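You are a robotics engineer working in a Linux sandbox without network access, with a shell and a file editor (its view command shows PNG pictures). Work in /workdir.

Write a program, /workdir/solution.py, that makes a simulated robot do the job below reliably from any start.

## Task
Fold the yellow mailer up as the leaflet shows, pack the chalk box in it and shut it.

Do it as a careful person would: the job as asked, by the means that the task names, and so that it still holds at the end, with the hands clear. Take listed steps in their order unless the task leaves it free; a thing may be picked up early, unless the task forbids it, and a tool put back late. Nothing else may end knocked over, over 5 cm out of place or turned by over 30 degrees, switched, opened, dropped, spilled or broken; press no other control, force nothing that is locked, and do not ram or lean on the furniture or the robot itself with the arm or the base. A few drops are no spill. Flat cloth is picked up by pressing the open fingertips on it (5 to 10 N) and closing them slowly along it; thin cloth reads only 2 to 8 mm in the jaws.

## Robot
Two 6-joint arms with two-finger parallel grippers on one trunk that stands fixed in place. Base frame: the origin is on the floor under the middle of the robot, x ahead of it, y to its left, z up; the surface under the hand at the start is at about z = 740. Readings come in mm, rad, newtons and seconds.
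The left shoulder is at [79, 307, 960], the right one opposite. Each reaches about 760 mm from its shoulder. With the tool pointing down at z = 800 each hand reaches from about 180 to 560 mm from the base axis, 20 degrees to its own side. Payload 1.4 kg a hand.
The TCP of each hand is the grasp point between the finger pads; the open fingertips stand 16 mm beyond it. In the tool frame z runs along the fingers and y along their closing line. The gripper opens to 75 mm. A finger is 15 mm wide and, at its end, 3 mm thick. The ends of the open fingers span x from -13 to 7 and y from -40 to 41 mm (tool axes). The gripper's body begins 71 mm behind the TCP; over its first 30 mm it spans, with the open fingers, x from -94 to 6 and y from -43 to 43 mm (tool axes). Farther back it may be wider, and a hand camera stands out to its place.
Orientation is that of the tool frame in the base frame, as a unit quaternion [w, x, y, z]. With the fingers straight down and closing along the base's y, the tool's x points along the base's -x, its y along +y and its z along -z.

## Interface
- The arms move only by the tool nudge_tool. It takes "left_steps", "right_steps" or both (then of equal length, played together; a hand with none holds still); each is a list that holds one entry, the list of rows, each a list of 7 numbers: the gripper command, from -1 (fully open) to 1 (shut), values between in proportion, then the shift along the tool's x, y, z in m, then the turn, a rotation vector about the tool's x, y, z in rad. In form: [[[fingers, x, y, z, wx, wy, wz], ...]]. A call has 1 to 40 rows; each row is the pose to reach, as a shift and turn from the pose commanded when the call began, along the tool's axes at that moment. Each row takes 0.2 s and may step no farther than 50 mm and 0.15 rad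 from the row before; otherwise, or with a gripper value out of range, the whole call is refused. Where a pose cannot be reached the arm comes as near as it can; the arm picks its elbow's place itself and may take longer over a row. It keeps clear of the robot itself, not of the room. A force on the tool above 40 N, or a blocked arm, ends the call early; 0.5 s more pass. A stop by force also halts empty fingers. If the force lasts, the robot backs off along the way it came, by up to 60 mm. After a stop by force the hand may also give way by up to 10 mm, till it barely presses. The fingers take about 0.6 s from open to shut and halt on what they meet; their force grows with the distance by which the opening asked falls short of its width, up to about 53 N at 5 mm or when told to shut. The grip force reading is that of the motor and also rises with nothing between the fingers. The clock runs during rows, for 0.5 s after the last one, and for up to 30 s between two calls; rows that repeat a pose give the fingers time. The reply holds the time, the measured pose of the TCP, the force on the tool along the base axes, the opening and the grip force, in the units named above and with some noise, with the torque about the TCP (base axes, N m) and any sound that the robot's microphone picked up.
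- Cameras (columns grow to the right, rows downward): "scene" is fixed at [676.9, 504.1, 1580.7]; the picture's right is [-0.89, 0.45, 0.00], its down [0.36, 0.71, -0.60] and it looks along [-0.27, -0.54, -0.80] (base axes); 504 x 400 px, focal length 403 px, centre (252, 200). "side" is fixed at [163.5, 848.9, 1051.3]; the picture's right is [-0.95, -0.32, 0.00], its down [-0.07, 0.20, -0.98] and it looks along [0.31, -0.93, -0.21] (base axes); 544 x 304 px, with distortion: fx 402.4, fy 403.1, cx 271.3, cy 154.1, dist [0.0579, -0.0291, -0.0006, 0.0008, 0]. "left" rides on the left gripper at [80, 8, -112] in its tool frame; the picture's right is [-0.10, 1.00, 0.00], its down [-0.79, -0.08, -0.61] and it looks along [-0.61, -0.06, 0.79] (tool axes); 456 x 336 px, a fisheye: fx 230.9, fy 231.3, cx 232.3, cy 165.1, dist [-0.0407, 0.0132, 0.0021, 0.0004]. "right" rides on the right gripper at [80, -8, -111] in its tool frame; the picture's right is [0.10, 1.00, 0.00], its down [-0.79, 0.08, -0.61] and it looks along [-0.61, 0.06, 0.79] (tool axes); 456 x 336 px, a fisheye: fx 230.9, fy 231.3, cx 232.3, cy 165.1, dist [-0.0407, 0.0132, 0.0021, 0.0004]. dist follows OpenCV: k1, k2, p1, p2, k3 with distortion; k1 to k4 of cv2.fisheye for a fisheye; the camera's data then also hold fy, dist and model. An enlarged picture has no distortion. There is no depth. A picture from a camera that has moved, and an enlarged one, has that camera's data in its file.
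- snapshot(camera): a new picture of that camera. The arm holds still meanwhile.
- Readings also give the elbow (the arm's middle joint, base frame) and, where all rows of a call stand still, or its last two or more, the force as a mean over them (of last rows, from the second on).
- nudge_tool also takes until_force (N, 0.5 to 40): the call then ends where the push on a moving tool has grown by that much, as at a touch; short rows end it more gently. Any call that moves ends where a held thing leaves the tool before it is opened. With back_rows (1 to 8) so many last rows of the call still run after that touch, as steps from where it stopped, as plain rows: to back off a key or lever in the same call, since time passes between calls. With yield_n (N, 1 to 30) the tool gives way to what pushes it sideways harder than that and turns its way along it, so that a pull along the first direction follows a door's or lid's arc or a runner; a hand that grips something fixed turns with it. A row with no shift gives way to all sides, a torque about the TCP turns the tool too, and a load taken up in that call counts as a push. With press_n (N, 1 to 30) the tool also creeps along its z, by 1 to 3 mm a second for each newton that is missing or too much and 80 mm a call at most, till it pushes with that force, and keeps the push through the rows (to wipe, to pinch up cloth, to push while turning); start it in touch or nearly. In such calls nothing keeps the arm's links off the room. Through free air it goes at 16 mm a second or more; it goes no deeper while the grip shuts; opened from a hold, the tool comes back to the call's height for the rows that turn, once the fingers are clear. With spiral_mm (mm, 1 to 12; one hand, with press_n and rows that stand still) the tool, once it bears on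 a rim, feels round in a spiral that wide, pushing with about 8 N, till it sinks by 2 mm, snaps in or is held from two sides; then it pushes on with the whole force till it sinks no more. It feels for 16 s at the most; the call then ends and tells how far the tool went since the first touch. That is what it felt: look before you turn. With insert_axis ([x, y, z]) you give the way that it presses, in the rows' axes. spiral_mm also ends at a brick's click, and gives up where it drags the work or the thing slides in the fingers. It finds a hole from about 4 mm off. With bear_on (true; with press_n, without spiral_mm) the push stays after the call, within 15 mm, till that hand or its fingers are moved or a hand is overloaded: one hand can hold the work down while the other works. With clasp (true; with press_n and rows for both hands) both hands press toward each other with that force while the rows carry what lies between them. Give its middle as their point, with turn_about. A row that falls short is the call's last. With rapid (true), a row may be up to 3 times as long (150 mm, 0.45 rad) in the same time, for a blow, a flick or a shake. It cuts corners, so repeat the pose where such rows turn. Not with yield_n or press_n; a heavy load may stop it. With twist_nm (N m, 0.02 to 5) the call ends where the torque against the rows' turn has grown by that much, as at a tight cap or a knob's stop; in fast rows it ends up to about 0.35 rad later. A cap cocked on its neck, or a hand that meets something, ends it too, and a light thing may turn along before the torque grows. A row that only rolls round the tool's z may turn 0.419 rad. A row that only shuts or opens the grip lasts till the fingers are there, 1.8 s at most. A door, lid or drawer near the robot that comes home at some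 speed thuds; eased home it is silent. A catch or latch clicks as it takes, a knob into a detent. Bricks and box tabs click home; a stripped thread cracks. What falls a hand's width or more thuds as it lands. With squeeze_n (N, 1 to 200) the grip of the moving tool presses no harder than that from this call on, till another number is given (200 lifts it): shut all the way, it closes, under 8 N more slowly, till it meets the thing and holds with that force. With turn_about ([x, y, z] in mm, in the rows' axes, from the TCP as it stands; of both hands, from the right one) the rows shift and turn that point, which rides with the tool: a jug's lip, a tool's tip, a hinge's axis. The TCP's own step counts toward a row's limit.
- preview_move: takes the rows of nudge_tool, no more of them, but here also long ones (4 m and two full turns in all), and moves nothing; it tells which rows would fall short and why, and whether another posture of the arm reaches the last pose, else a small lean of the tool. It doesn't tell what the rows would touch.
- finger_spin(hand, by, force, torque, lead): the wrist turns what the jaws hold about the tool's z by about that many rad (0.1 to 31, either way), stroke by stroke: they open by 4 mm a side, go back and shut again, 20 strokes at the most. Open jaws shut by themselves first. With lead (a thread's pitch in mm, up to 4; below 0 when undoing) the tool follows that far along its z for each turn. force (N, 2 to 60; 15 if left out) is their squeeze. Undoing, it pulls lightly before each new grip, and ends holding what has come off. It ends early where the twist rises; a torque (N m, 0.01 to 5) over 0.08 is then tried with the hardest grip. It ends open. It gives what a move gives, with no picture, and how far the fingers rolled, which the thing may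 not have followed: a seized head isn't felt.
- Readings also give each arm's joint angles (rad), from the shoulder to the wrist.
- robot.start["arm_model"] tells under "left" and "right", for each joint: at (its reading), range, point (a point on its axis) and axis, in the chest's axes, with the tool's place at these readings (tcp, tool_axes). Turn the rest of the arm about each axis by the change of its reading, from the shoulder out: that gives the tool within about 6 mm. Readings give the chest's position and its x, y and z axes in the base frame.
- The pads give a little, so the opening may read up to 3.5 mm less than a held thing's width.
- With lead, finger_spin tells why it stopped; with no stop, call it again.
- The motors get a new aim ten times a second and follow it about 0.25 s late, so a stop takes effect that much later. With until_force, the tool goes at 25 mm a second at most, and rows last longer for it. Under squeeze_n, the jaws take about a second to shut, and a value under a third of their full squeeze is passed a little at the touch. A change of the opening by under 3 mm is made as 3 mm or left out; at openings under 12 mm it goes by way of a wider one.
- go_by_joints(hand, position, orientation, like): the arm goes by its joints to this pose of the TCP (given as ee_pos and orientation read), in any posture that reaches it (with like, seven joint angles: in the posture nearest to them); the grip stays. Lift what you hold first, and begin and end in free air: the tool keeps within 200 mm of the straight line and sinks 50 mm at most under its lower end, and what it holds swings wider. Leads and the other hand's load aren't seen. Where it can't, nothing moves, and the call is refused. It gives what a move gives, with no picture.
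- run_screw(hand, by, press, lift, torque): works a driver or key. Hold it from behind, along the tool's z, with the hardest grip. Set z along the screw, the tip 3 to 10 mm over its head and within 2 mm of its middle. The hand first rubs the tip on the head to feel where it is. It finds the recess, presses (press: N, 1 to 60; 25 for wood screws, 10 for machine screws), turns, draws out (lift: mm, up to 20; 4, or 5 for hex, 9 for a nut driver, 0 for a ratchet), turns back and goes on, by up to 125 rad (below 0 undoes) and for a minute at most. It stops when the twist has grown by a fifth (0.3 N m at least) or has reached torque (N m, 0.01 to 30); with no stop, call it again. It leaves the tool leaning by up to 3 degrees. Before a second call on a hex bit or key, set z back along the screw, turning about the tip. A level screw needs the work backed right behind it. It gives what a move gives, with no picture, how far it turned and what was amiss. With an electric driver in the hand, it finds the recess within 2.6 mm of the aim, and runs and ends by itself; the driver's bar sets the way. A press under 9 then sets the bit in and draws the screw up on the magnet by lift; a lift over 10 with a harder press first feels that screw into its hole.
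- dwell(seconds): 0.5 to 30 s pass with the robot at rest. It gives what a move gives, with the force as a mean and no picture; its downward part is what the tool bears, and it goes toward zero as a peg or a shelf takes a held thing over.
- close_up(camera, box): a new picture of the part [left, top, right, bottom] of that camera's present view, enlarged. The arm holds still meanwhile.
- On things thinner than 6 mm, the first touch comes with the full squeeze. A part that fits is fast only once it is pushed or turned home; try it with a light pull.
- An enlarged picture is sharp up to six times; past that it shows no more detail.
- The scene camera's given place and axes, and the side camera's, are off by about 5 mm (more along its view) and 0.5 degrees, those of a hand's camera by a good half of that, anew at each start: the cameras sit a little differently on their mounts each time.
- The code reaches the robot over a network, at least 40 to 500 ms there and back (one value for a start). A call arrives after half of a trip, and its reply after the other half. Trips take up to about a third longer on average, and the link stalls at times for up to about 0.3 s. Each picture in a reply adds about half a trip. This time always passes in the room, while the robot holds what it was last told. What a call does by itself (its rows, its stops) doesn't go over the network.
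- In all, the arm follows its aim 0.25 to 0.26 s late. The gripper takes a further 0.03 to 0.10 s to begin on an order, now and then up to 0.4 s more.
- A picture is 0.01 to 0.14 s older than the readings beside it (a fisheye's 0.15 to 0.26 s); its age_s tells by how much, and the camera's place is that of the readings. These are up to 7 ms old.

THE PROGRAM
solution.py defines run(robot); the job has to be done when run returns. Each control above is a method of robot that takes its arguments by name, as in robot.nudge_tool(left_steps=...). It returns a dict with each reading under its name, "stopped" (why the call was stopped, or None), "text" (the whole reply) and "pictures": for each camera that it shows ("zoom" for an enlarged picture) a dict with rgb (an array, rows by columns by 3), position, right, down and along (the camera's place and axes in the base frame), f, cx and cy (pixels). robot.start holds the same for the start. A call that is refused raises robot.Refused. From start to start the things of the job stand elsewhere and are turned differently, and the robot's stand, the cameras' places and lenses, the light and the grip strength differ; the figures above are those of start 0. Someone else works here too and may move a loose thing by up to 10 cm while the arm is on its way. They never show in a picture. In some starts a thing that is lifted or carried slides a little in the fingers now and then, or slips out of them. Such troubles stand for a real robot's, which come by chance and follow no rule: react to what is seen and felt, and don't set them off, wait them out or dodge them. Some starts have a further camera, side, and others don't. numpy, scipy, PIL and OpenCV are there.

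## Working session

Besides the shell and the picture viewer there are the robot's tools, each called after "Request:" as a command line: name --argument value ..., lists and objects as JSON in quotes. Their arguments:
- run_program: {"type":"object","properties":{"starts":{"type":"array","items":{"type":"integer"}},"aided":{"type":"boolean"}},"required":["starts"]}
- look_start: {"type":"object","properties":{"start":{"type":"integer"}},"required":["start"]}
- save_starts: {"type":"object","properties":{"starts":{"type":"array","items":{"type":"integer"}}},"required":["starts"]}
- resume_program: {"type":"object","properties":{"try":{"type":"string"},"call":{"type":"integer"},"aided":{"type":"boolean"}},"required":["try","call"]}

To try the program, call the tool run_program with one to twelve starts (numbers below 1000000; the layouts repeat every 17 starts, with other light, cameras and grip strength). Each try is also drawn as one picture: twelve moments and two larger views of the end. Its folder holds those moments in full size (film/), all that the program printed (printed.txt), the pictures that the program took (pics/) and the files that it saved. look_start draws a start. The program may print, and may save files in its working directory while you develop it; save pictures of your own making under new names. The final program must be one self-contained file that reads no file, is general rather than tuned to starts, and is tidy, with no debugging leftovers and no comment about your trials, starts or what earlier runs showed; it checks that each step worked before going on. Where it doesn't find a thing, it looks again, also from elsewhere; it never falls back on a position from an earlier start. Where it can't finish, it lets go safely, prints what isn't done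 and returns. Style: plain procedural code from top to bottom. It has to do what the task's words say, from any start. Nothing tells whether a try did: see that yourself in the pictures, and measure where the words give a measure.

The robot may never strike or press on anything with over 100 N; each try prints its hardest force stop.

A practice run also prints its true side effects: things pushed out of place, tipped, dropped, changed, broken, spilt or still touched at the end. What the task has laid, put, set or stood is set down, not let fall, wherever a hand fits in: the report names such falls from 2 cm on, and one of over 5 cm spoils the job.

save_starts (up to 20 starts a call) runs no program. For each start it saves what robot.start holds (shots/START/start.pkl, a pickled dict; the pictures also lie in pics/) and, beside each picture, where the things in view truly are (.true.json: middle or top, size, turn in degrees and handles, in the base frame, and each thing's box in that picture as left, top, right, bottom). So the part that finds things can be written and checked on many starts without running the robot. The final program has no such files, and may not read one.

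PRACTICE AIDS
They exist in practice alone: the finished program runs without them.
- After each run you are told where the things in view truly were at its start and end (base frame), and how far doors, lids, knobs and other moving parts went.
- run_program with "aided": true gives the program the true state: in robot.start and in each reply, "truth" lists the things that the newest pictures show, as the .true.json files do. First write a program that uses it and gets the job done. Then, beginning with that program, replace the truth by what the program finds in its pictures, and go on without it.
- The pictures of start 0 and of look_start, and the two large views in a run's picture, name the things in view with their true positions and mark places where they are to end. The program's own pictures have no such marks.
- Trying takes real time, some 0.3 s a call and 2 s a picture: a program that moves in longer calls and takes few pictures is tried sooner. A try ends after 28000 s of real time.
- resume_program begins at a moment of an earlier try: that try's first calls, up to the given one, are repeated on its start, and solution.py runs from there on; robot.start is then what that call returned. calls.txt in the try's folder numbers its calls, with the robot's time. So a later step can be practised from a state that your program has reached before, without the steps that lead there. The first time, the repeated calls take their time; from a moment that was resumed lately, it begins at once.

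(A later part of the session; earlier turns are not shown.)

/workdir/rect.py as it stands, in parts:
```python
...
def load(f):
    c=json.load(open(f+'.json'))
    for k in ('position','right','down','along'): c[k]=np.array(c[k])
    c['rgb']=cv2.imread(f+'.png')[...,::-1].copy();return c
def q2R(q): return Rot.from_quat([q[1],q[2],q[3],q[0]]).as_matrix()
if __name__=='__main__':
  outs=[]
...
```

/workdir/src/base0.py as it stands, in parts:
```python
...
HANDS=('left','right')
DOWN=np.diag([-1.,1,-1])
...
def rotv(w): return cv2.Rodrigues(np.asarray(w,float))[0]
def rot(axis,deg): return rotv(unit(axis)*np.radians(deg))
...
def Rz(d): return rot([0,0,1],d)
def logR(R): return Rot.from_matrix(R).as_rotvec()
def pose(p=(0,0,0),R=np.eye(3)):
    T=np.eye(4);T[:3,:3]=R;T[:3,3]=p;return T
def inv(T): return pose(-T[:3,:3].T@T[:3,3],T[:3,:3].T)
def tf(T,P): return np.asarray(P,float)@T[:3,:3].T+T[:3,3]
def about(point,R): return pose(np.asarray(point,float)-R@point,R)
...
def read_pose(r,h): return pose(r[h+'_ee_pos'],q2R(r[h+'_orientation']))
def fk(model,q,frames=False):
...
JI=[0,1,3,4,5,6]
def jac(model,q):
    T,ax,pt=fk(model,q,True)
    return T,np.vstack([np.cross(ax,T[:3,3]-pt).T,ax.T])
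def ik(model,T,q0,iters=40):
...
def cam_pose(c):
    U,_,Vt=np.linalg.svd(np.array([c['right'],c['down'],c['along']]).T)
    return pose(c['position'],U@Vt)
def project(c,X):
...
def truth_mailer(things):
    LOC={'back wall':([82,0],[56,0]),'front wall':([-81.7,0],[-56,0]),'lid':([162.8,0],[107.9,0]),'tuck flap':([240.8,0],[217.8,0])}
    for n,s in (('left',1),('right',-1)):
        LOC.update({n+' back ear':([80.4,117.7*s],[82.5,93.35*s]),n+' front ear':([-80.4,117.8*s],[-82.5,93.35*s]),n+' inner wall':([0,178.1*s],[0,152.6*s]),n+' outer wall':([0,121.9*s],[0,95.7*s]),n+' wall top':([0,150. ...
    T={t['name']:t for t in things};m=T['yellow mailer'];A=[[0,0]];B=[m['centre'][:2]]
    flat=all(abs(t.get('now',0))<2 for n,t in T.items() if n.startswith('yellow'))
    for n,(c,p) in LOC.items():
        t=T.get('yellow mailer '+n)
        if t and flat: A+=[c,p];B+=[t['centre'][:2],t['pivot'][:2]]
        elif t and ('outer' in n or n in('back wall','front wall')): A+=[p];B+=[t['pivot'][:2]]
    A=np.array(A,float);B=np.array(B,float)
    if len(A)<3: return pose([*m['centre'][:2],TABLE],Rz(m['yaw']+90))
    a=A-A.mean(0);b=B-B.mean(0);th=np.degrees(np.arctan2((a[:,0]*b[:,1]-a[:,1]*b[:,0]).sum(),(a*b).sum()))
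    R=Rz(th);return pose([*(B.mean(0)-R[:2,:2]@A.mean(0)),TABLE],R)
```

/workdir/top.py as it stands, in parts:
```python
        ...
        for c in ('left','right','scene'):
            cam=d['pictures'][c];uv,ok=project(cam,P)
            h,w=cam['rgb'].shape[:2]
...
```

View /workdir/pics/m1.png

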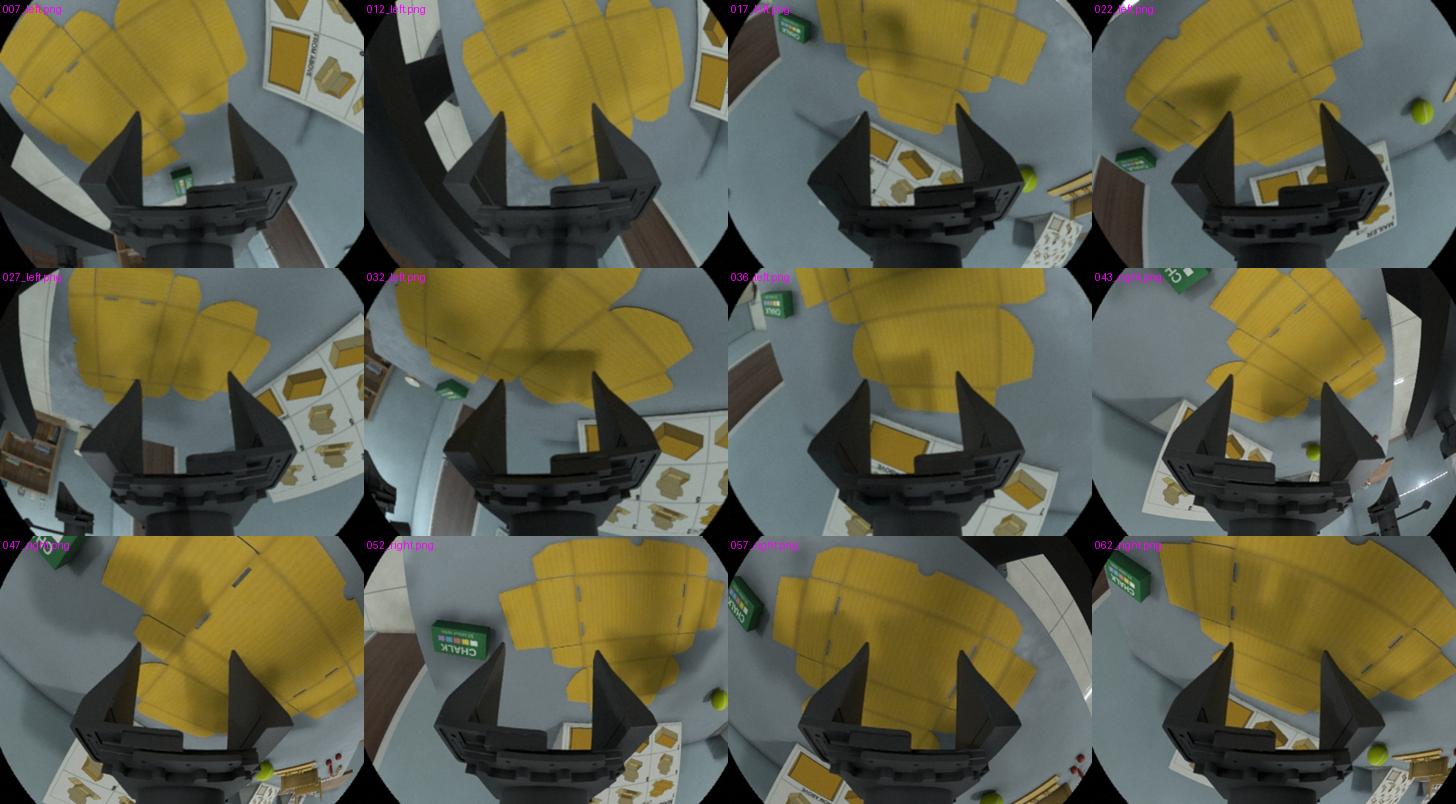

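```bash
cd /workdir && cat > src/model0.py <<'E'
CARD=1.6
def mirror(P,su=1,sv=1): return [(u*su,v*sv) for u,v in P]
def both(half): return half+mirror(half,1,-1)[::-1]
def build_panels():
    P={}
    def add(name,parent,point,axis,outline): P[name]=dict(parent=parent,point=np.array([*point,CARD/2]),axis=np.array([*axis,0.]),outline=np.array(outline,float))
    add('floor',None,(0,0),(1,0),both([(-56,95.6),(56,95.6)]))
    notch=[(-107.2,10.5),(-101.8,9.1),(-98,5.2),(-96.7,0)]
    add('front','floor',(-56,0),(0,1),both([(-56,93.1),(-107.2,93.1)]+notch))
    add('back','floor',(56,0),(0,-1),both([(56,93.1),(107.9,93.1)]))
    add('lid','back',(107.9,0),(0,-1),both([(107.9,87.2),(217.6,87.2)]))
    add('flap','lid',(217.6,0),(0,-1),both([(217.6,82.6),(241,82.6),(249.6,80.9),(256.9,76),(261.8,68.7),(263.5,60)]))
    ear=[(57.8,93.3),(58.5,140.6),(62.2,143.8),(90.2,143.8),(104.3,118.8),(106.2,93.3)]
    for n,s in (('left',1),('right',-1)):
        add(n+' front ear','front',(0,93.3*s),(s,0),mirror(ear,-1,s))
        add(n+' back ear','back',(0,93.3*s),(s,0),mirror(ear,1,s))
        add(n+' outer','floor',(0,95.6*s),(s,0),mirror([(-56,95.6),(-56,147.2),(56,147.2),(56,95.6)],1,s))
        add(n+' top',n+' outer',(0,147.7*s),(s,0),mirror([(-53.3,147.2),(-53.2,152.6),(53.2,152.6),(53.3,147.2)],1,s))
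        add(n+' inner',n+' top',(0,152.6*s),(s,0),mirror([(-53.2,152.6),(-50.6,201.2),(-39.5,201.2),(-38,202.8),(-21.5,202.8),(-20,201.2),(20,201.2),(21.5,202.8),(38,202.8),(39.5,201.2),(50.6,201.2),(53.2,152.6)],1,s))
        add(n+' wing','lid',(0,87.4*s),(s,0),mirror([(110,87.2),(112,96),(117.3,104.7),(124,111.3),(132,117.5),(156,130.1),(196.6,130.1),(212,87.2)],1,s))
    return P
PANELS=build_panels()
def panel_frames(M,ang):
    F={}
    for n,p in PANELS.items():
        F[n]=M if p['parent'] is None else F[p['parent']]@about(p['point'],rotv(p['axis']*np.radians(ang.get(n,0))))
    return F
def outline_samples(P,step=4.):
    area=np.sum(P[:,0]*np.roll(P[:,1],-1)-P[:,1]*np.roll(P[:,0],-1));pts=[];tan=[]
    for a,b in zip(P,np.roll(P,-1,0)):
        L=np.linalg.norm(b-a)
        if L<1e-6: continue
        n=max(1,int(round(L/step)))
        for k in range(n): pts.append(a+(b-a)*(k+.5)/n);tan.append((b-a)/L*np.sign(area))
    return np.array(pts),np.array(tan)
for p in PANELS.values():
    p['pts'],t=outline_samples(p['outline']);p['tan']=t;p['out']=np.c_[t[:,1],-t[:,0]]
def lift(P,z): return np.c_[P,np.full(len(P),z)]
def yellowness(rgb):
    f=rgb.astype('f4');return (f[...,0]+f[...,1])/2-f[...,2]
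def sample(img,uv): return cv2.remap(img,uv[...,0].astype('f4'),uv[...,1].astype('f4'),cv2.INTER_LINEAR,borderMode=cv2.BORDER_REPLICATE)
def draw_model(c,C,M,ang,scale=2):
    im=cv2.resize(c['rgb'],None,fx=scale,fy=scale,interpolation=cv2.INTER_CUBIC);F=panel_frames(M,ang)
    for n,p in PANELS.items():
        uv,ok=project(c,tf(inv(C)@F[n],lift(p['pts'],CARD)))
        for x,y in uv[ok]: cv2.circle(im,(int((x+.5)*scale),int((y+.5)*scale)),1,(255,0,0),-1)
    return im
E
cat > cal1.py <<'E'
exec(open('src/base0.py').read());exec(open('src/model0.py').read())
import sys
def flat_outline():
    pts=[];out=[]
    polys=[p['outline'].astype('f4') for p in PANELS.values()]
    for p in PANELS.values():
        for a,o in zip(p['pts'],p['out']):
            if all(cv2.pointPolygonTest(Q,tuple(map(float,a+o*d)),False)<0 for Q in polys for d in (1,3.5,6)): pts.append(a);out.append(o)
    for su in (1,-1):
        for sv in (1,-1):
            a,t=outline_samples(np.array(mirror([(17.6,88.4),(41,88.4),(41,92),(17.6,92)],su,sv)))
    return np.array(pts),np.array(out)
OP,ON=flat_outline()
def fit_cam(c,M,C0):
    Y=cv2.GaussianBlur(yellowness(c['rgb']),(0,0),.8);g=cv2.GaussianBlur(c['rgb'].astype('f4').mean(2),(0,0),.8)
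    P=tf(M,lift(OP,CARD));Pn=tf(M,lift(OP+ON,CARD));C=C0.copy();x=np.zeros(6)
    def Cx(x): return C0@pose(x[:3],rotv(x[3:]/200))
    for rng in (30,20,12,8,5,3,3):
        uv,ok=project(c,tf(inv(C),P));un,_=project(c,tf(inv(C),Pn));n=un-uv;n/=np.linalg.norm(n,axis=1)[:,None]
        ut,_=project(c,tf(inv(C),tf(M,lift(OP+np.c_[-ON[:,1],ON[:,0]],CARD))));t=ut-uv;t/=np.linalg.norm(t,axis=1)[:,None]
        n2=np.c_[t[:,1],-t[:,0]];n=n2*np.sign((n2*n).sum(1))[:,None]
        s=np.arange(-rng-3,rng+3.01,.5);L=uv[:,None]+s[None,:,None]*n[:,None]
        prof=sample(Y,L);gp=sample(g,L);d=prof[:,:-2]-prof[:,2:];d[:,:5]=0;d[:,-5:]=0
        k=d.argmax(1);i=np.arange(len(k));kk=np.clip(k,1,d.shape[1]-2)
        a,b,e=d[i,kk-1],d[i,kk],d[i,kk+1];off=s[kk+1]+.5*np.clip(.5*(a-e)/(a-2*b+e-1e-6),-1,1)
        yi=prof[i,np.clip(kk-5,0,None)];yo=prof[i,np.clip(kk+7,0,len(s)-1)];go=gp[i,np.clip(kk+7,0,len(s)-1)];gi=gp[i,np.clip(kk-5,0,None)]
        good=ok&(yi>.3*gi)&(yo<.25*go)&(go>.6*gi)
        tgt=uv+off[:,None]*n
        def res(x):
            u,_=project(c,tf(inv(Cx(x)),P[good]));return np.r_[((u-tgt[good])*n[good]).sum(1),x*(.15 if rng>10 else .02)]
        r=least_squares(res,x,loss='cauchy',f_scale=max(.5,rng/6));x=r.x;C=Cx(x)
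    rr=r.fun[:-6];cov=np.linalg.inv(r.jac.T@r.jac)*.3**2
    return C,good.sum(),np.median(np.abs(rr)),np.median(rr),cov
if __name__=='__main__':
  for f in sys.argv[1:]:
    D=pickle.load(open(f,'rb'));M=D['M'];ims=[]
    for d in D['data']:
        h=d['h'];c=d['s']['pictures'][h];C0=cam_pose(c);C,n,e,b,cov=fit_cam(c,M,C0)
        Tr=read_pose(d['s'],h);X=inv(Tr)@C0;Tt=C@inv(X);d['true']=Tt;d['X']=X;d['cov']=cov;d['C']=C
        print(h[0],n,'%.2f %.2f'%(e,b),'dp',Tt[:3,3]-Tr[:3,3],'dw',np.degrees(logR(Tt[:3,:3]@Tr[:3,:3].T)),'sd',np.sqrt(np.diag(cov))[:3],'| cmd err',Tr[:3,3]-d['cmd'][:3,3],np.degrees(logR(Tr[:3,:3]@d['cmd'][:3,:3].T)))
        ims.append(draw_model(c,C,M,{},1))
    pickle.dump(D,open(f.replace('.pkl','_fit.pkl'),'wb'))
    cv2.imwrite('pics/m1.png',np.vstack([np.hstack(ims[i:i+3]) for i in (0,3,14)])[...,::-1])
E
python3 cal1.py runs/005_start9/cal.pkl | cut -c1-130 | awk 'NR%2==0'; echo; python3 cal1.py runs/005_start0/cal.pkl | cut -c1-130
```

```text
Traceback (most recent call last):
  File "/workdir/cal1.py", line 39, in <module>
    Tr=read_pose(d['s'],h);X=inv(Tr)@C0;Tt=C@inv(X);d['true']=Tt;d['X']=X;d['cov']=cov;d['C']=C
  File "<string>", line 22, in read_pose
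KeyError: 'left_ee_pos'
Traceback (most recent call last):
  File "/workdir/cal1.py", line 39, in <module>
    Tr=read_pose(d['s'],h);X=inv(Tr)@C0;Tt=C@inv(X);d['true']=Tt;d['X']=X;d['cov']=cov;d['C']=C
  File "<string>", line 22, in read_pose
KeyError: 'left_ee_pos'
```

```bash
cd /workdir && sed -i "s/read_pose(d\['s'\],h)/read_pose(d['r'],h)/" cal1.py; python3 cal1.py runs/005_start9/cal.pkl | cut -c1-130 | awk 'NR%2==0'; echo; python3 cal1.py runs/005_start0/cal.pkl | cut -c1-130
```

```text
l 201 0.12 -0.01 dp [  0.5 -11.5   4.4] dw [-0.5 -3.1 -2.2] sd [0.3 0.3 0.2] | cmd err [-0.   1.   1.1] [-0.3 -0.1  0.3]
l 246 0.15 0.01 dp [ -0.5 -15.5  -2.4] dw [-1.7 -1.9 -2.3] sd [0.3 0.3 0.1] | cmd err [ 0.6 -1.  -0.1] [-0.9 -0.1  0.3]
l 303 0.15 0.01 dp [ 3.1 -1.9 -4.8] dw [-0.  -4.4 -2.4] sd [0.3 0.3 0.1] | cmd err [ 1.   0.9 -1. ] [ 0.3  0.1 -0.1]
l 320 0.15 0.01 dp [ -0.6 -14.7  -1. ] dw [-0.7 -2.2 -2.4] sd [0.2 0.3 0.1] | cmd err [-0.5 -0.4  1.2] [ 0.2 -0.3  0.2]
l 191 0.13 0.00 dp [  2.3 -10.5  -0.5] dw [-0.9 -3.7 -2.2] sd [0.7 0.4 0.4] | cmd err [1.2 2.  1.3] [-0.2 -0.2  0.1]
l 219 0.15 0.01 dp [ 4.6 -8.   4.9] dw [ 0.3 -3.7 -2.5] sd [0.7 0.5 0.3] | cmd err [ 0.6 -0.4 -1.1] [-0.2  0.2 -0.4]
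l 271 0.17 0.01 dp [ 4.5 -7.4  2.7] dw [ 0.1 -3.9 -2.3] sd [0.3 0.3 0.1] | cmd err [ 0.4 -0.8 -0.6] [ 0.1 -0.2  0.4]
r 178 0.12 0.02 dp [-5.8 -3.5 -2.3] dw [-2.1 -1.2  2.1] sd [0.3 0.4 0.1] | cmd err [-1.8 -0.6 -3.3] [-0.3  0.5  0.1]
r 315 0.13 -0.00 dp [-4.1 -2.1 -0.6] dw [-1.  -1.9  2.3] sd [0.2 0.3 0.1] | cmd err [-1.8 -0.2 -2.2] [-0.4  0.2  0.1]
r 254 0.13 -0.01 dp [-3.  -3.7 -0.1] dw [-1.3 -1.3  2.1] sd [0.1 0.1 0.1] | cmd err [-0.4 -0.6  1.1] [0.2 0.  0.1]
r 268 0.12 -0.01 dp [-2.3 -3.9 -1. ] dw [-0.8 -2.1  2. ] sd [0.3 0.2 0.1] | cmd err [0.5 0.3 3.2] [ 0.  -0.2 -0.1]
r 215 0.11 -0.00 dp [-4.1 -5.8 -1.7] dw [-2.3 -1.4  1.7] sd [0.2 0.3 0.1] | cmd err [0.9 1.2 2.5] [ 0.3 -0.1 -0.1]
r 239 0.14 0.01 dp [-2.6 -5.3 -1.1] dw [-1.2 -2.   2.1] sd [0.1 0.1 0.1] | cmd err [-1.   0.2 -2.3] [-0.2  0.   0. ]
r 134 0.15 0.01 dp [-5.2  1.8 -1.4] dw [-1.9 -0.4  1.7] sd [0.3 0.5 0.3] | cmd err [ 0.9  0.2 -1.9] [-0.1  0.1 -0.1]

l 196 0.15 0.02 dp [-2.2 -1.   4.7] dw [ 1.2 -2.1  1.1] sd [0.4 0.2 0.3] | cmd err [-1.4  1.1 -0.4] [-0.1 -0.  -0. ]
l 257 0.14 0.02 dp [-1.4 -0.5  7.1] dw [ 0.9 -2.   1.2] sd [0.2 0.2 0.1] | cmd err [0.5 0.7 1.6] [ 0.  -0.2  0.4]
l 261 0.14 -0.00 dp [-0.1  0.2  1.9] dw [ 1.7 -1.8  0.7] sd [0.1 0.2 0.1] | cmd err [-0.3 -0.2 -2. ] [ 0.2  0.1 -0.4]
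l 235 0.13 0.01 dp [ 1.  -4.9  5.6] dw [ 0.2 -2.6  0.5] sd [0.3 0.3 0.2] | cmd err [0.2 0.7 0.8] [-0.2 -0.   0.3]
l 318 0.18 0.03 dp [-1.2 -0.5  1.5] dw [ 1.7 -2.1  0.5] sd [0.3 0.4 0.1] | cmd err [ 0.3  0.5 -2.5] [ 0.3  0.2 -0.5]
l 269 0.15 0.02 dp [-3.  -0.8  2.8] dw [ 0.9 -2.1  1.4] sd [0.5 0.2 0.1] | cmd err [ 0.7  0.2 -1.2] [ 0.2  0.1 -0.2]
l 330 0.14 0.01 dp [-3.  -0.1  7.4] dw [ 0.9 -1.6  1.2] sd [0.2 0.2 0.1] | cmd err [-0.3 -0.7  1.4] [ 0.  -0.1 -0.1]
l 271 0.15 0.03 dp [-1.6 -3.4  4.3] dw [ 0.6 -2.8  0.7] sd [0.3 0.2 0.1] | cmd err [1.3 0.6 0.5] [-0.  -0.2  0.1]
l 238 0.12 0.01 dp [-1.4  0.2  5.2] dw [ 1.2 -1.4  1.1] sd [0.6 0.3 0.3] | cmd err [-1.1  0.2  0.3] [ 0.  -0.1  0.1]
l 282 0.15 0.01 dp [-0.2  0.6  5. ] dw [ 1.4 -1.9  1.1] sd [0.3 0.3 0.1] | cmd err [ 1.5  0.5 -1.8] [ 0.1 -0.4 -0.2]
l 174 0.13 -0.01 dp [ 1.5 -0.1  2.1] dw [ 1.1 -2.4  0.6] sd [0.3 0.3 0.2] | cmd err [0.1 0.1 1. ] [ 0.2 -0.1 -0.2]
l 240 0.19 0.04 dp [-1.6  1.1  3. ] dw [ 1.4 -1.4  1.4] sd [0.2 0.2 0.1] | cmd err [-0.2  0.8 -2.3] [0.6 0.4 0.1]
l 220 0.13 0.02 dp [-3.4 -1.7  6.1] dw [ 0.7 -2.2  1.3] sd [0.3 0.4 0.2] | cmd err [ 0.1  1.1 -2.9] [ 0.3  0.3 -0.2]
l 195 0.25 -0.01 dp [-3.4 -0.1  0.5] dw [ 1.7 -1.8  0.8] sd [0.5 0.3 0.1] | cmd err [ 0.  -0.5  1.4] [ 0.1 -0.3 -0.2]
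r 273 0.20 0.01 dp [ 2.6 -4.9 -1.9] dw [-0.9  0.8  2. ] sd [0.3 0.2 0.1] | cmd err [ 1.7 -0.6  0.6] [ 0.1 -0.4  0.3]
r 312 0.13 0.01 dp [ 0.4 -1.1 -3.3] dw [-1.4  0.6  2. ] sd [0.2 0.3 0.1] | cmd err [ 0.2 -0.3 -1.7] [-0.2  0.3 -0.3]
r 228 0.12 0.00 dp [ 1.7 -3.7 -5.6] dw [-1.6  0.1  1.5] sd [0.3 0.1 0.1] | cmd err [ 1.9 -1.2  1.9] [-0.2 -0.5 -0. ]
r 230 0.14 0.01 dp [ 1.8 -4.1 -2.6] dw [-2.   1.1  1.8] sd [0.2 0.1 0.1] | cmd err [ 1.4 -0.1  0.1] [ 0.2  0.  -0.3]
r 258 0.14 0.01 dp [ 3.6 -5.7 -4.3] dw [-1.5  0.1  1.9] sd [0.3 0.2 0.1] | cmd err [ 0.1 -1.2  0.3] [-0.1 -0.3  0. ]
r 319 0.16 0.01 dp [-1.6 -0.5 -2. ] dw [-1.5  1.1  2.1] sd [0.3 0.3 0.2] | cmd err [-0.9  0.9 -1.8] [-0.1  0.2  0.3]
r 212 0.13 0.01 dp [ 1.8 -5.1 -3.9] dw [-2.7  1.2  1.7] sd [0.4 0.2 0.1] | cmd err [0.  0.2 2. ] [ 0.2 -0.2  0.1]
r 240 0.14 -0.01 dp [ 5.3 -5.4 -2.1] dw [-1.5  0.6  2. ] sd [0.3 0.3 0.1] | cmd err [ 1.  -0.8  1.3] [-0.1 -0.3 -0.2]
r 103 0.10 -0.01 dp [ -4.4  -2.1 -12.5] dw [-2. -0.  2.] sd [1.1 0.7 0.4] | cmd err [-0.7  0.2 -3.4] [-0.4  0.6  0.2]
r 262 0.13 -0.00 dp [ 3.1 -6.2 -3.9] dw [-2.7  0.9  1.8] sd [0.3 0.1 0.1] | cmd err [0.6 1.5 1.4] [ 0.3 -0.1  0.1]
r 242 0.12 0.01 dp [ 0.9 -6.9 -8.6] dw [-2.8  0.3  1.9] sd [0.7 0.2 0.2] | cmd err [-0.7 -0.6 -3.1] [-0.5  0.2 -0.1]
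r 196 0.10 0.01 dp [ 2.8 -2.9 -5.9] dw [-3.   0.9  1.6] sd [0.2 0.4 0.2] | cmd err [0.7 1.4 1.2] [ 0.1 -0.  -0. ]
r 238 0.15 0.01 dp [ 1.4 -5.7 -4.3] dw [-2.7  1.3  1.5] sd [0.5 0.2 0.2] | cmd err [0.9 0.4 1.1] [-0.  -0.2  0.3]
r 172 0.15 -0.01 dp [-2.6 -4.2 -7.5] dw [-2.8  0.5  2. ] sd [0.3 0.4 0.1] | cmd err [0.7 0.6 2.3] [-0.1 -0.4  0. ]
```

```bash
cd /workdir && cat > cal2.py <<'E'
exec(open('src/base0.py').read())
def grav(model,q):
    T,ax,pt=fk(model,q,True)
    coms=[(pt[1]+pt[2])/2,(pt[2]+pt[3])/2,(pt[3]+pt[4])/2,(pt[4]+pt[5])/2,tf(T,[-40,0,-85])];m=[1.47,.98,.47,.4,.65]
    tau=np.zeros(6)
    for k,(c,mm) in enumerate(zip(coms,m)):
        for j in range(k+2): tau[j]+=ax[j]@np.cross(c-pt[j],[0,0,-9.81*mm])/1000
    return tau
for f in ('runs/005_start0/cal_fit.pkl','runs/005_start9/cal_fit.pkl'):
  D=pickle.load(open(f,'rb'))
  for h in HANDS:
    model=D['st']['arm_model'][h];dd=[d for d in D['data'] if d['h']==h]
    Q=np.array([d['r'][h+'_joint angles'] for d in dd]);G=np.array([grav(model,q) for q in Q])
    S=np.sign(np.diff(np.vstack([D['st'][h+'_joint angles'],Q]),axis=0))[:,JI]
    print(f[5:15],h,'fk err',np.round(np.abs([fk(model,q)[:3,3]-d['r'][h+'_ee_pos'] for q,d in zip(Q,dd)]).max(),2),'G range',G.min(0),G.max(0))
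    for mode in ('off','off+g','off+g+sgn','off+g+back','off+g+base'):
        def pred(x,i):
            q=Q[i];dq=x[:6]+('g' in mode.split('+'))*x[12:18]*G[i]+('back' in mode)*x[18:24]*S[i]+('sgn' in mode)*x[18:24]*np.tanh(G[i]/.05)
            q2=q.copy();q2[JI]+=np.radians(dq)
            B=about([60,300 if h=='left' else -300,920],rotv(np.radians(x[21:24])))@pose(x[18:21]) if 'base' in mode else np.eye(4)
            return B@fk(model,q2)@inv(fk(model,q))@read_pose(dd[i]['r'],h)@dd[i]['X']@pose(x[6:9],rotv(np.radians(x[9:12])))
        def errs(x):
            o=[]
            for i,d in enumerate(dd):
                E=inv(d['C'])@pred(x,i);o.append(np.r_[E[:3,3],logR(E[:3,:3])*200])
            return np.array(o)
        Ls=[np.linalg.inv(np.linalg.cholesky(d['cov']+np.eye(6)*.2**2)) for d in dd]
        def res(x):
            return np.r_[np.concatenate([L@e for L,e in zip(Ls,errs(x))]),x[:6]/3,x[6:9]/3,x[9:12]/.4,x[12:18]/.5,x[18:]/(.5 if 'base' not in mode else np.array([3,3,3,.5,.5,.5]))]
        r=least_squares(res,np.zeros(24));x=r.x
        tipe=[tf(pred(x,i)@inv(d['X']),[0,0,16])-tf(d['true'],[0,0,16]) for i,d in enumerate(dd)]
        print('  ',mode,'cost %.0f'%r.cost,'tip rms',np.sqrt(np.mean(np.square(tipe),0)),'off',x[:6],'cam',x[6:12],'g',np.round(x[12:18],2).tolist(),'b',np.round(x[18:],2).tolist())
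E
python3 cal2.py
```

```text
005_start0 left fk err 0.76 G range [ 0.   7.1  4.7  0.1 -0.2 -0. ] [ 0.  12.7  5.7  0.9  0.2  0. ]
   off cost 378 tip rms [0.9 1.2 0.9] off [ 1.2 -0.2  0.7 -1.4  2.6  1.5] cam [ 1.1  2.6 -6.2 -0.1  0.  -0.1] g [0.0, 0.0, 0.0, 0.0, 0.0, 0.0] b [0.0, 0.0, 0.0, 0.0, 0.0, 0.0]
   off+g cost 310 tip rms [0.8 1.1 0.7] off [ 1.2 -1.   0.8 -1.4  2.6  1.4] cam [ 1.   1.3 -4.6 -0.1  0.1 -0. ] g [0.0, 0.05, -0.03, 0.63, 0.5, 0.2] b [0.0, 0.0, 0.0, 0.0, 0.0, 0.0]
   off+g+sgn cost 301 tip rms [0.7 1.1 0.7] off [ 1.2 -1.   0.8 -1.6  2.6  1.5] cam [ 1.   1.2 -4.5 -0.1  0.1 -0.1] g [-0.0, 0.06, -0.04, 0.63, -0.42, 0.02] b [-0.0, -0.03, 0.02, 0.21, 0.16, 0.32]
   off+g+back cost 254 tip rms [0.7 1.  0.7] off [ 1.2 -0.5  0.9 -1.6  2.6  1.5] cam [ 1.3  2.1 -5.6 -0.2  0.1 -0. ] g [-0.0, 0.02, -0.05, 0.72, -0.1, 0.17] b [-0.09, 0.03, -0.03, 0.08, -0.13, 0.01]
   off+g+base cost 101 tip rms [0.5 0.6 0.4] off [ 0.5 -0.6 -0.1 -0.9  2.1  0.9] cam [ 1.7  1.  -3.9 -0.1  0.  -0.1] g [-0.0, 0.05, 0.05, 0.5, 0.61, 0.26] b [-3.76, -3.61, -1.06, 0.18, -0.56, -0.01]
005_start0 right fk err 0.66 G range [ 0.   7.9  4.6 -0.2 -0.3 -0. ] [ 0.  11.8  5.8  1.1  0.3  0. ]
   off cost 1175 tip rms [2.3 1.9 1.7] off [ 0.   1.6 -1.4  1.5  0.7 -1.9] cam [-0.9  0.5 -0.3  0.   0.1 -0.2] g [0.0, 0.0, 0.0, 0.0, 0.0, 0.0] b [0.0, 0.0, 0.0, 0.0, 0.0, 0.0]
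   off+g cost 795 tip rms [1.5 1.9 0.9] off [ 0.   2.6 -3.3  1.4  0.8 -2. ] cam [-0.8  0.1  0.   0.1  0.1 -0.1] g [-0.0, -0.12, 0.37, 0.33, -0.07, -0.28] b [0.0, 0.0, 0.0, 0.0, 0.0, 0.0]
   off+g+sgn cost 783 tip rms [1.4 1.9 1. ] off [ 0.   2.6 -3.2  1.4  0.8 -2. ] cam [-0.8  0.1 -0.   0.1  0.  -0.1] g [0.0, -0.12, 0.38, 0.19, 0.25, -0.02] b [-0.0, 0.07, -0.09, 0.1, -0.07, -0.29]
   off+g+back cost 420 tip rms [1.  1.1 0.9] off [ 0.   2.7 -3.5  1.3  0.9 -2. ] cam [-0.4  0.1 -0.1  0.2  0.1 -0.1] g [0.0, -0.13, 0.43, 0.29, -1.01, -0.43] b [-0.26, 0.05, -0.01, -0.0, -0.22, 0.05]
   off+g+base cost 227 tip rms [0.8 0.9 0.8] off [ 0.3 -0.3 -0.2  1.7  0.3 -1.8] cam [-1.3 -0.2 -0.8  0.   0.1  0.1] g [-0.0, 0.04, 0.12, 0.49, 1.16, 0.11] b [8.7, 3.37, -6.72, -0.19, -1.02, 0.01]
005_start9 left fk err 0.68 G range [ 0.   6.1  4.5 -0.  -0.3 -0. ] [ 0.  11.3  5.6  0.8  0.2  0. ]
   off cost 1469 tip rms [1.8 2.3 2.1] off [ 1.2 -1.2  3.  -4.6  0.7 -1.6] cam [ 0.4  4.9 -0.9 -0.2  0.2 -0. ] g [0.0, 0.0, 0.0, 0.0, 0.0, 0.0] b [0.0, 0.0, 0.0, 0.0, 0.0, 0.0]
   off+g cost 793 tip rms [1.3 2.  0.8] off [ 1.2 -4.1  4.  -4.2  0.6 -1.5] cam [ 1.5  2.8  2.9 -0.1  0.1 -0. ] g [-0.0, 0.23, -0.19, 0.65, 1.39, -0.08] b [0.0, 0.0, 0.0, 0.0, 0.0, 0.0]
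   off+g+sgn cost 731 tip rms [1.3 2.  0.8] off [ 1.3 -4.1  3.8 -4.3  0.6 -1.4] cam [ 1.7  2.7  2.9 -0.1  0.1 -0. ] g [-0.0, 0.24, -0.16, 0.52, -0.85, -0.01] b [-0.0, -0.11, 0.11, 0.15, 0.43, -0.14]
   off+g+back cost 744 tip rms [1.3 2.  0.7] off [ 1.3 -4.   4.6 -4.3  0.7 -1.4] cam [ 1.6  2.8  2.6 -0.1  0.  -0. ] g [0.0, 0.23, -0.29, 0.59, 1.2, -0.2] b [0.0, -0.05, -0.13, -0.08, -0.04, -0.06]
   off+g+base cost 158 tip rms [0.5 1.  0.3] off [ 0.2 -1.5  0.9 -2.8  0.1 -2.3] cam [ 2.6  1.9  3.7 -0.2 -0.1 -0.1] g [0.0, 0.1, -0.09, 0.58, 0.93, 0.12] b [-10.0, -2.54, -3.02, 0.47, -0.58, -0.0]
005_start9 right fk err 0.94 G range [ 0.   7.8  4.8  0.2 -0.3 -0. ] [ 0.  13.1  5.7  1.1  0.2  0. ]
   off cost 749 tip rms [1.4 1.3 1.5] off [ 0.4  0.2  1.  -1.2  1.4 -2.3] cam [ 2.9  0.6 -5.5 -0.1 -0.  -0. ] g [0.0, 0.0, 0.0, 0.0, 0.0, 0.0] b [0.0, 0.0, 0.0, 0.0, 0.0, 0.0]
   off+g cost 711 tip rms [1.3 1.3 1.5] off [ 0.4 -0.4  0.5 -1.3  1.4 -2.3] cam [ 3.1  0.  -5.2 -0.1  0.  -0. ] g [-0.0, 0.04, 0.1, 0.3, 0.11, 0.1] b [0.0, 0.0, 0.0, 0.0, 0.0, 0.0]
   off+g+sgn cost 708 tip rms [1.3 1.2 1.5] off [ 0.4 -0.4  0.5 -1.3  1.4 -2.3] cam [ 3.1  0.  -5.2 -0.1  0.  -0. ] g [0.0, 0.04, 0.09, 0.31, 0.59, 0.0] b [0.0, -0.01, 0.01, -0.03, -0.11, 0.08]
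   off+g+back cost 579 tip rms [1.2 1.1 1.4] off [ 0.3  0.  -0.1 -1.3  1.4 -2.3] cam [ 3.6  0.3 -5.8 -0.1  0.  -0.1] g [0.0, 0.01, 0.2, 0.3, -0.08, -0.16] b [-0.14, 0.06, -0.03, -0.01, -0.09, -0.01]
   off+g+base cost 179 tip rms [0.8 0.9 0.5] off [ 0.2  0.6  0.1 -1.   0.3 -2. ] cam [ 1.9  0.2 -5.7 -0.1  0.1  0. ] g [0.0, 0.03, 0.15, 0.3, 0.68, 0.4] b [0.12, 1.66, -2.54, -0.18, -1.75, 0.01]
```

```bash
cd /workdir
cat > src/arm0.py <<'E'
def grav(model,q):
    T,ax,pt=fk(model,q,True)
    coms=[(pt[1]+pt[2])/2,(pt[2]+pt[3])/2,(pt[3]+pt[4])/2,(pt[4]+pt[5])/2,tf(T,[-40,0,-85])];m=[1.47,.98,.47,.4,.65]
    tau=np.zeros(6)
    for k,(c,mm) in enumerate(zip(coms,m)):
        d=c-pt[:k+2];tau[:k+2]+=-9.81*mm/1000*(ax[:k+2,0]*d[:,1]-ax[:k+2,1]*d[:,0])
    return tau
S={}
def arm_error(h,q,x=None):
    x=S['cal'][h] if x is None else x;model=S['model'][h]
    q2=np.array(q,float);q2[JI]+=np.radians(x[:6]+x[12:18]*grav(model,q))
    B=about([60,300 if h=='left' else -300,920],rotv(np.radians(x[21:24])))@pose(x[18:21])
    return B@fk(model,q2)@inv(fk(model,q))
def hand(h):
    r=S['r'];return arm_error(h,r[h+'_joint angles'])@read_pose(r,h)
def to_read(h,T,q):
    for _ in range(2):
        Tr=inv(arm_error(h,q))@T;q,e=ik(S['model'][h],Tr,q)
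    return Tr,q,e
def mix(A,B,t):
    return pose(A[:3,3]+t*(B[:3,3]-A[:3,3]),A[:3,:3]@rotv(t*logR(A[:3,:3].T@B[:3,:3])))
def gap(A,B): return np.linalg.norm(A[:3,3]-B[:3,3]),np.linalg.norm(logR(A[:3,:3].T@B[:3,:3]))
def log(*a):
    print(*a,file=S['log'],flush=True)
def jaw(mm): return 1-2*mm/75.
def move(step=25,hold=1,grip=None,**kw):
    paths={h:kw.pop(h) for h in HANDS if h in kw};grip=grip or {};W={}
    for h,P in paths.items():
        P=[P] if isinstance(P,np.ndarray) else P;q=S['r'][h+'_joint angles'];W[h]=[S['cmd'][h]]
        for T in P:
            Tr,q,e=to_read(h,T,q);W[h].append(Tr)
            if e>1: log('UNREACH',h,e,q)
    m=max(len(w) for w in W.values());rows={h:[] for h in W}
    for h in W: W[h]+=[W[h][-1]]*(m-len(W[h]))
    for i in range(1,m):
        n=int(max(max(gap(W[h][i-1],W[h][i])[0]/step,gap(W[h][i-1],W[h][i])[1]/.13) for h in W))+1
        for h in W: rows[h]+=[mix(W[h][i-1],W[h][i],k/n) for k in range(1,n+1)]
    for h in W: rows[h]+=[rows[h][-1]]*hold
    S['grip'].update(grip);N=len(rows[h])
    for a in range(0,N,40):
        args={}
        for h in W:
            I=inv(S['cmd'][h]);args[h+'_steps']=[[[float(v) for v in (jaw(S['grip'][h]),*((I@T)[:3,3]/1000),*logR((I@T)[:3,:3]))] for T in rows[h][a:a+40]]]
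        r=S['r']=S['robot'].nudge_tool(**args,**kw);S['calls']+=1
        for h in W:
            S['cmd'][h]=rows[h][a:a+40][-1]
            if any(k.startswith(h+' hand') for k in r): log('NOTE',[(k,r[k]) for k in r if k.startswith(h+' hand')]);S['cmd'][h]=read_pose(r,h)
        if r['stopped']:
            log('STOP',r['stopped'])
            for h in W: S['cmd'][h]=read_pose(r,h)
            break
    return r
TIP=np.array([0,0,16.])
def tool(M,p,yaw=0,tilt=0,toward=0,point=TIP):
    """hand pose in mailer frame: point at p; the hand leans by tilt toward azimuth 'toward'"""
    a=np.radians(toward);R=rot([-np.sin(a),np.cos(a),0],tilt)@Rz(yaw)@DOWN
    return M@pose(np.asarray(p,float)-R@point,R)
def angles(things):
    return {t['name'][14:]:t['now'] for t in things if 'now' in t and t['name'].startswith('yellow')}
def report(tag,M,hs=HANDS):
    r=S['r'];o=[f"{S['calls']} {tag}"]
    for h in hs:
        o.append(f"{h[0].upper()} tip{tf(inv(M)@hand(h),TIP)} lag{S['cmd'][h][:3,3]-read_pose(r,h)[:3,3]} F{np.array(r.get(h+'_mean force',r[h+'_ft_force']))@M[:3,:3]}")
    if 'truth' in r:
        o.append(' '.join(f"{''.join(w[0] for w in k.split())}={v:.0f}" for k,v in sorted(angles(r['truth']).items()) if abs(v)>.5))
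        m=[t for t in r['truth'] if t['name']=='yellow mailer']
        if m: o.append(f"M{tf(inv(M),m[0]['centre'])} y{m[0]['yaw']} t{m[0]['tilt']}")
    o+= [f'{k}:{r[k]}' for k in r if 'sound' in k or 'heard' in k]
    log(' | '.join(o))
def zoom(M,p,rad,cam='scene'):
    c=S['st']['pictures'][cam];X=tf(inv(cam_pose(c))@M,np.array(p,float));uv,_=project(c,X);r=rad*c['f']/X[2];a=c['rgb'].shape[1]/c['rgb'].shape[0]
    S['calls']+=1
    return S['robot'].close_up(camera=cam,box=[int(max(0,uv[0]-r*a)),int(max(0,uv[1]-r)),int(uv[0]+r*a),int(uv[1]+r)])
def snap(cam):
    S['calls']+=1;return S['robot'].snapshot(camera=cam)
def begin(robot,cal):
    st=robot.start
    S.update(robot=robot,st=st,r=st,model=st['arm_model'],cal=cal,cmd={h:read_pose(st,h) for h in HANDS},grip={h:75. for h in HANDS},log=open('log.txt','w'),calls=0)
CAL0=dict(left=np.array([0.5,-0.6,-0.1,-0.9,2.1,0.9,1.7,1.,-3.9,-0.1,0,-0.1,0,.05,.05,.5,.61,.26,-3.76,-3.61,-1.06,.18,-.56,-.01]),right=np.array([.3,-.3,-.2,1.7,.3,-1.8,-1.3,-.2,-.8,0,.1,.1,0,.04,.12,.49,1.16,.11,8.7,3.37,-6.72,-.19,-1.02,.01]))
E
python3 - <<'E'
import re
s=open('/workdir/cal2.py').read()
s=s.replace("for f in ('runs/005_start0/cal_fit.pkl','runs/005_start9/cal_fit.pkl')","for f in ('runs/005_start0/cal_fit.pkl',)").replace("for mode in ('off','off+g','off+g+sgn','off+g+back','off+g+base')","for mode in ('off+g+base',)")
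s+="        CAL[h]=np.round(x,4).tolist()\n"
CAL={};exec(s)
a=open('/workdir/src/arm0.py').read();a=re.sub(r'CAL0=.*\n',f'CAL0={{h:np.array(v) for h,v in {CAL!r}.items()}}\n',a);open('/workdir/src/arm0.py','w').write(a)
E
cat > src/e2.py <<'E'
def run(robot):
    begin(robot,CAL0);M=truth_mailer(robot.start['truth'])
    L=lambda p:tool(M,p,yaw=-17,tilt=25,toward=90)
    R=lambda p:tool(M,p,yaw=0,tilt=30,toward=-90)
    move(left=L([0,40,60]),right=R([0,-215,50]),grip=dict(left=0,right=0));report('above',M)
    for z in (8,4,2,0,-2,-4,-7):
        move(left=L([0,40,z]),right=R([0,-212,max(z-1.6,-2)]),hold=3,step=15);report('z%g'%z,M)
    zoom(M,[0,-150,20],90);snap('right')
    for v,z in ((-206,-2),(-202,-2),(-198,-2),(-197,2),(-196,6),(-195,12),(-190,20)):
        move(right=R([0,v,z]),hold=3,step=2);report('v%g z%g'%(v,z),M)
    zoom(M,[0,-150,20],90);snap('right')
    move(right=R([0,-230,20]),hold=3);report('off',M)
    move(left=L([0,40,60]),right=R([0,-230,80]));report('up',M)
E
cat src/base0.py src/model0.py src/arm0.py src/e2.py > solution.py
```

```text
005_start0 left fk err 0.76 G range [ 0.   7.1  4.7  0.1 -0.2 -0. ] [ 0.  12.7  5.7  0.9  0.2  0. ]
   off+g+base cost 101 tip rms [0.5 0.6 0.4] off [ 0.5 -0.6 -0.1 -0.9  2.1  0.9] cam [ 1.7  1.  -3.9 -0.1  0.  -0.1] g [-0.0, 0.05, 0.05, 0.5, 0.61, 0.26] b [-3.76, -3.61, -1.06, 0.18, -0.56, -0.01]
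005_start0 right fk err 0.66 G range [ 0.   7.9  4.6 -0.2 -0.3 -0. ] [ 0.  11.8  5.8  1.1  0.3  0. ]
   off+g+base cost 227 tip rms [0.8 0.9 0.8] off [ 0.3 -0.3 -0.2  1.7  0.3 -1.8] cam [-1.3 -0.2 -0.8  0.   0.1  0.1] g [-0.0, 0.04, 0.12, 0.49, 1.16, 0.11] b [8.7, 3.37, -6.72, -0.19, -1.02, 0.01]
```

Request:
run_program --starts '[0]' --aided true

```text
start 0: the program ran to its end; ended at 33 s after 21 calls; force stops 0; side effects: none; picture: runs/006_start0/film.png
truly, at the start (base frame, mm): yellow mailer middle [360.0, -37.0, 741.0], turned -73.0 degrees; chalk box middle [449.0, -312.0, 752.0], turned -96.0 degrees; yellow mailer inside top [363.0, -36.0, 742.0], turned -73.0 degrees; yellow mailer right front ear middle [318.0, -173.0, 741.0], turned to -0.0 degrees (shut 90.0, open 0.0); bed knob middle [284.0, 565.0, 753.0], turned 90.0 degrees; yellow mailer right inner wall middle [413.0, -207.0, 741.0], turned to 0.0 degrees (shut 90.0, open 0.0); yellow mailer right wall top middle [404.0, -180.0, 741.0], turned to 0.0 degrees (shut 90.0, open 0.0); yellow mailer right outer wall middle [396.0, -153.0, 741.0], turned to 0.0 degrees (shut 90.0, open 0.0); bed knob middle [324.0, 615.0, 753.0], turned 90.0 degrees; yellow mailer front wall middle [282.0, -61.0, 741.0], turned to 0.0 degrees (shut 90.0, open 0.0); tennis ball middle [537.0, 387.0, 773.0], turned 82.0 degrees; yellow mailer right back ear middle [471.0, -125.0, 741.0], turned to 0.0 degrees (shut 90.0, open 0.0); crown board middle [474.0, 575.0, 744.0], turned -89.0 degrees; shelf divider middle [314.0, 690.0, 767.0], turned -85.0 degrees; yellow mailer back wall middle [438.0, -12.0, 741.0], turned to -0.0 degrees (shut 90.0, open 0.0); yellow mailer left inner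 wall middle [307.0, 133.0, 741.0], turned to 0.0 degrees (shut 90.0, open 0.0)
truly, at the end (base frame, mm): yellow mailer middle [360.0, -38.0, 741.0], turned -73.0 degrees; chalk box middle [449.0, -314.0, 752.0], turned -96.0 degrees; yellow mailer inside top [364.0, -37.0, 742.0], turned -73.0 degrees; yellow mailer left outer wall middle [324.0, 78.0, 741.0], turned to 0.0 degrees (shut 90.0, open 0.0); yellow mailer right inner wall middle [413.0, -208.0, 741.0], turned to -0.0 degrees (shut 90.0, open 0.0); yellow mailer front wall middle [282.0, -62.0, 741.0], turned to 0.0 degrees (shut 90.0, open 0.0); yellow mailer back wall middle [438.0, -14.0, 741.0], turned to 0.0 degrees (shut 90.0, open 0.0); yellow mailer left wall top middle [315.0, 105.0, 741.0], turned to -0.0 degrees (shut 90.0, open 0.0); yellow mailer right wall top middle [405.0, -182.0, 741.0], turned to -0.0 degrees (shut 90.0, open 0.0); yellow mailer left front ear middle [248.0, 50.0, 741.0], turned to 0.0 degrees (shut 90.0, open 0.0); yellow mailer left back ear middle [402.0, 98.0, 741.0], turned to 0.0 degrees (shut 90.0, open 0.0); yellow mailer left inner wall middle [307.0, 132.0, 741.0], turned to -0.0 degrees (shut 90.0, open 0.0); yellow mailer right outer wall middle [396.0, -155.0, 741.0], turned to 0.0 degrees (shut 90.0, open 0.0); yellow mailer right front ear middle [318.0, -175.0, 741.0], turned to -0.0 degrees (shut 90.0, open 0.0); yellow mailer right back ear middle [472.0, -127.0, 741.0], turned to 0.0 degrees (shut 90.0, open 0.0); yellow mailer lid middle [516.0, 10.0, 741.0], turned to -0.0 degrees (shut 90.0, open 0.0)
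truly, parts that move: yellow mailer right front ear turns from 90 (shut) to 0 (open) degrees: -0 at the start, -0 to -0 on the way, -0 at the end; yellow mailer right inner wall turns from 90 (shut) to 0 (open) degrees: 0 at the start, 0 to 0 on the way, -0 at the end; yellow mailer right wall top turns from 90 (shut) to 0 (open) degrees: 0 at the start, 0 to 0 on the way, -0 at the end; yellow mailer right outer wall turns from 90 (shut) to 0 (open) degrees: 0 at the start, 0 to 0 on the way, 0 at the end; yellow mailer front wall turns from 90 (shut) to 0 (open) degrees: 0 at the start, 0 to 0 on the way, 0 at the end; yellow mailer right back ear turns from 90 (shut) to 0 (open) degrees: 0 at the start, 0 to 0 on the way, 0 at the end; yellow mailer back wall turns from 90 (shut) to 0 (open) degrees: -0 at the start, -0 to -0 on the way, 0 at the end; yellow mailer left inner wall turns from 90 (shut) to 0 (open) degrees: 0 at the start, 0 to 0 on the way, -0 at the end
```

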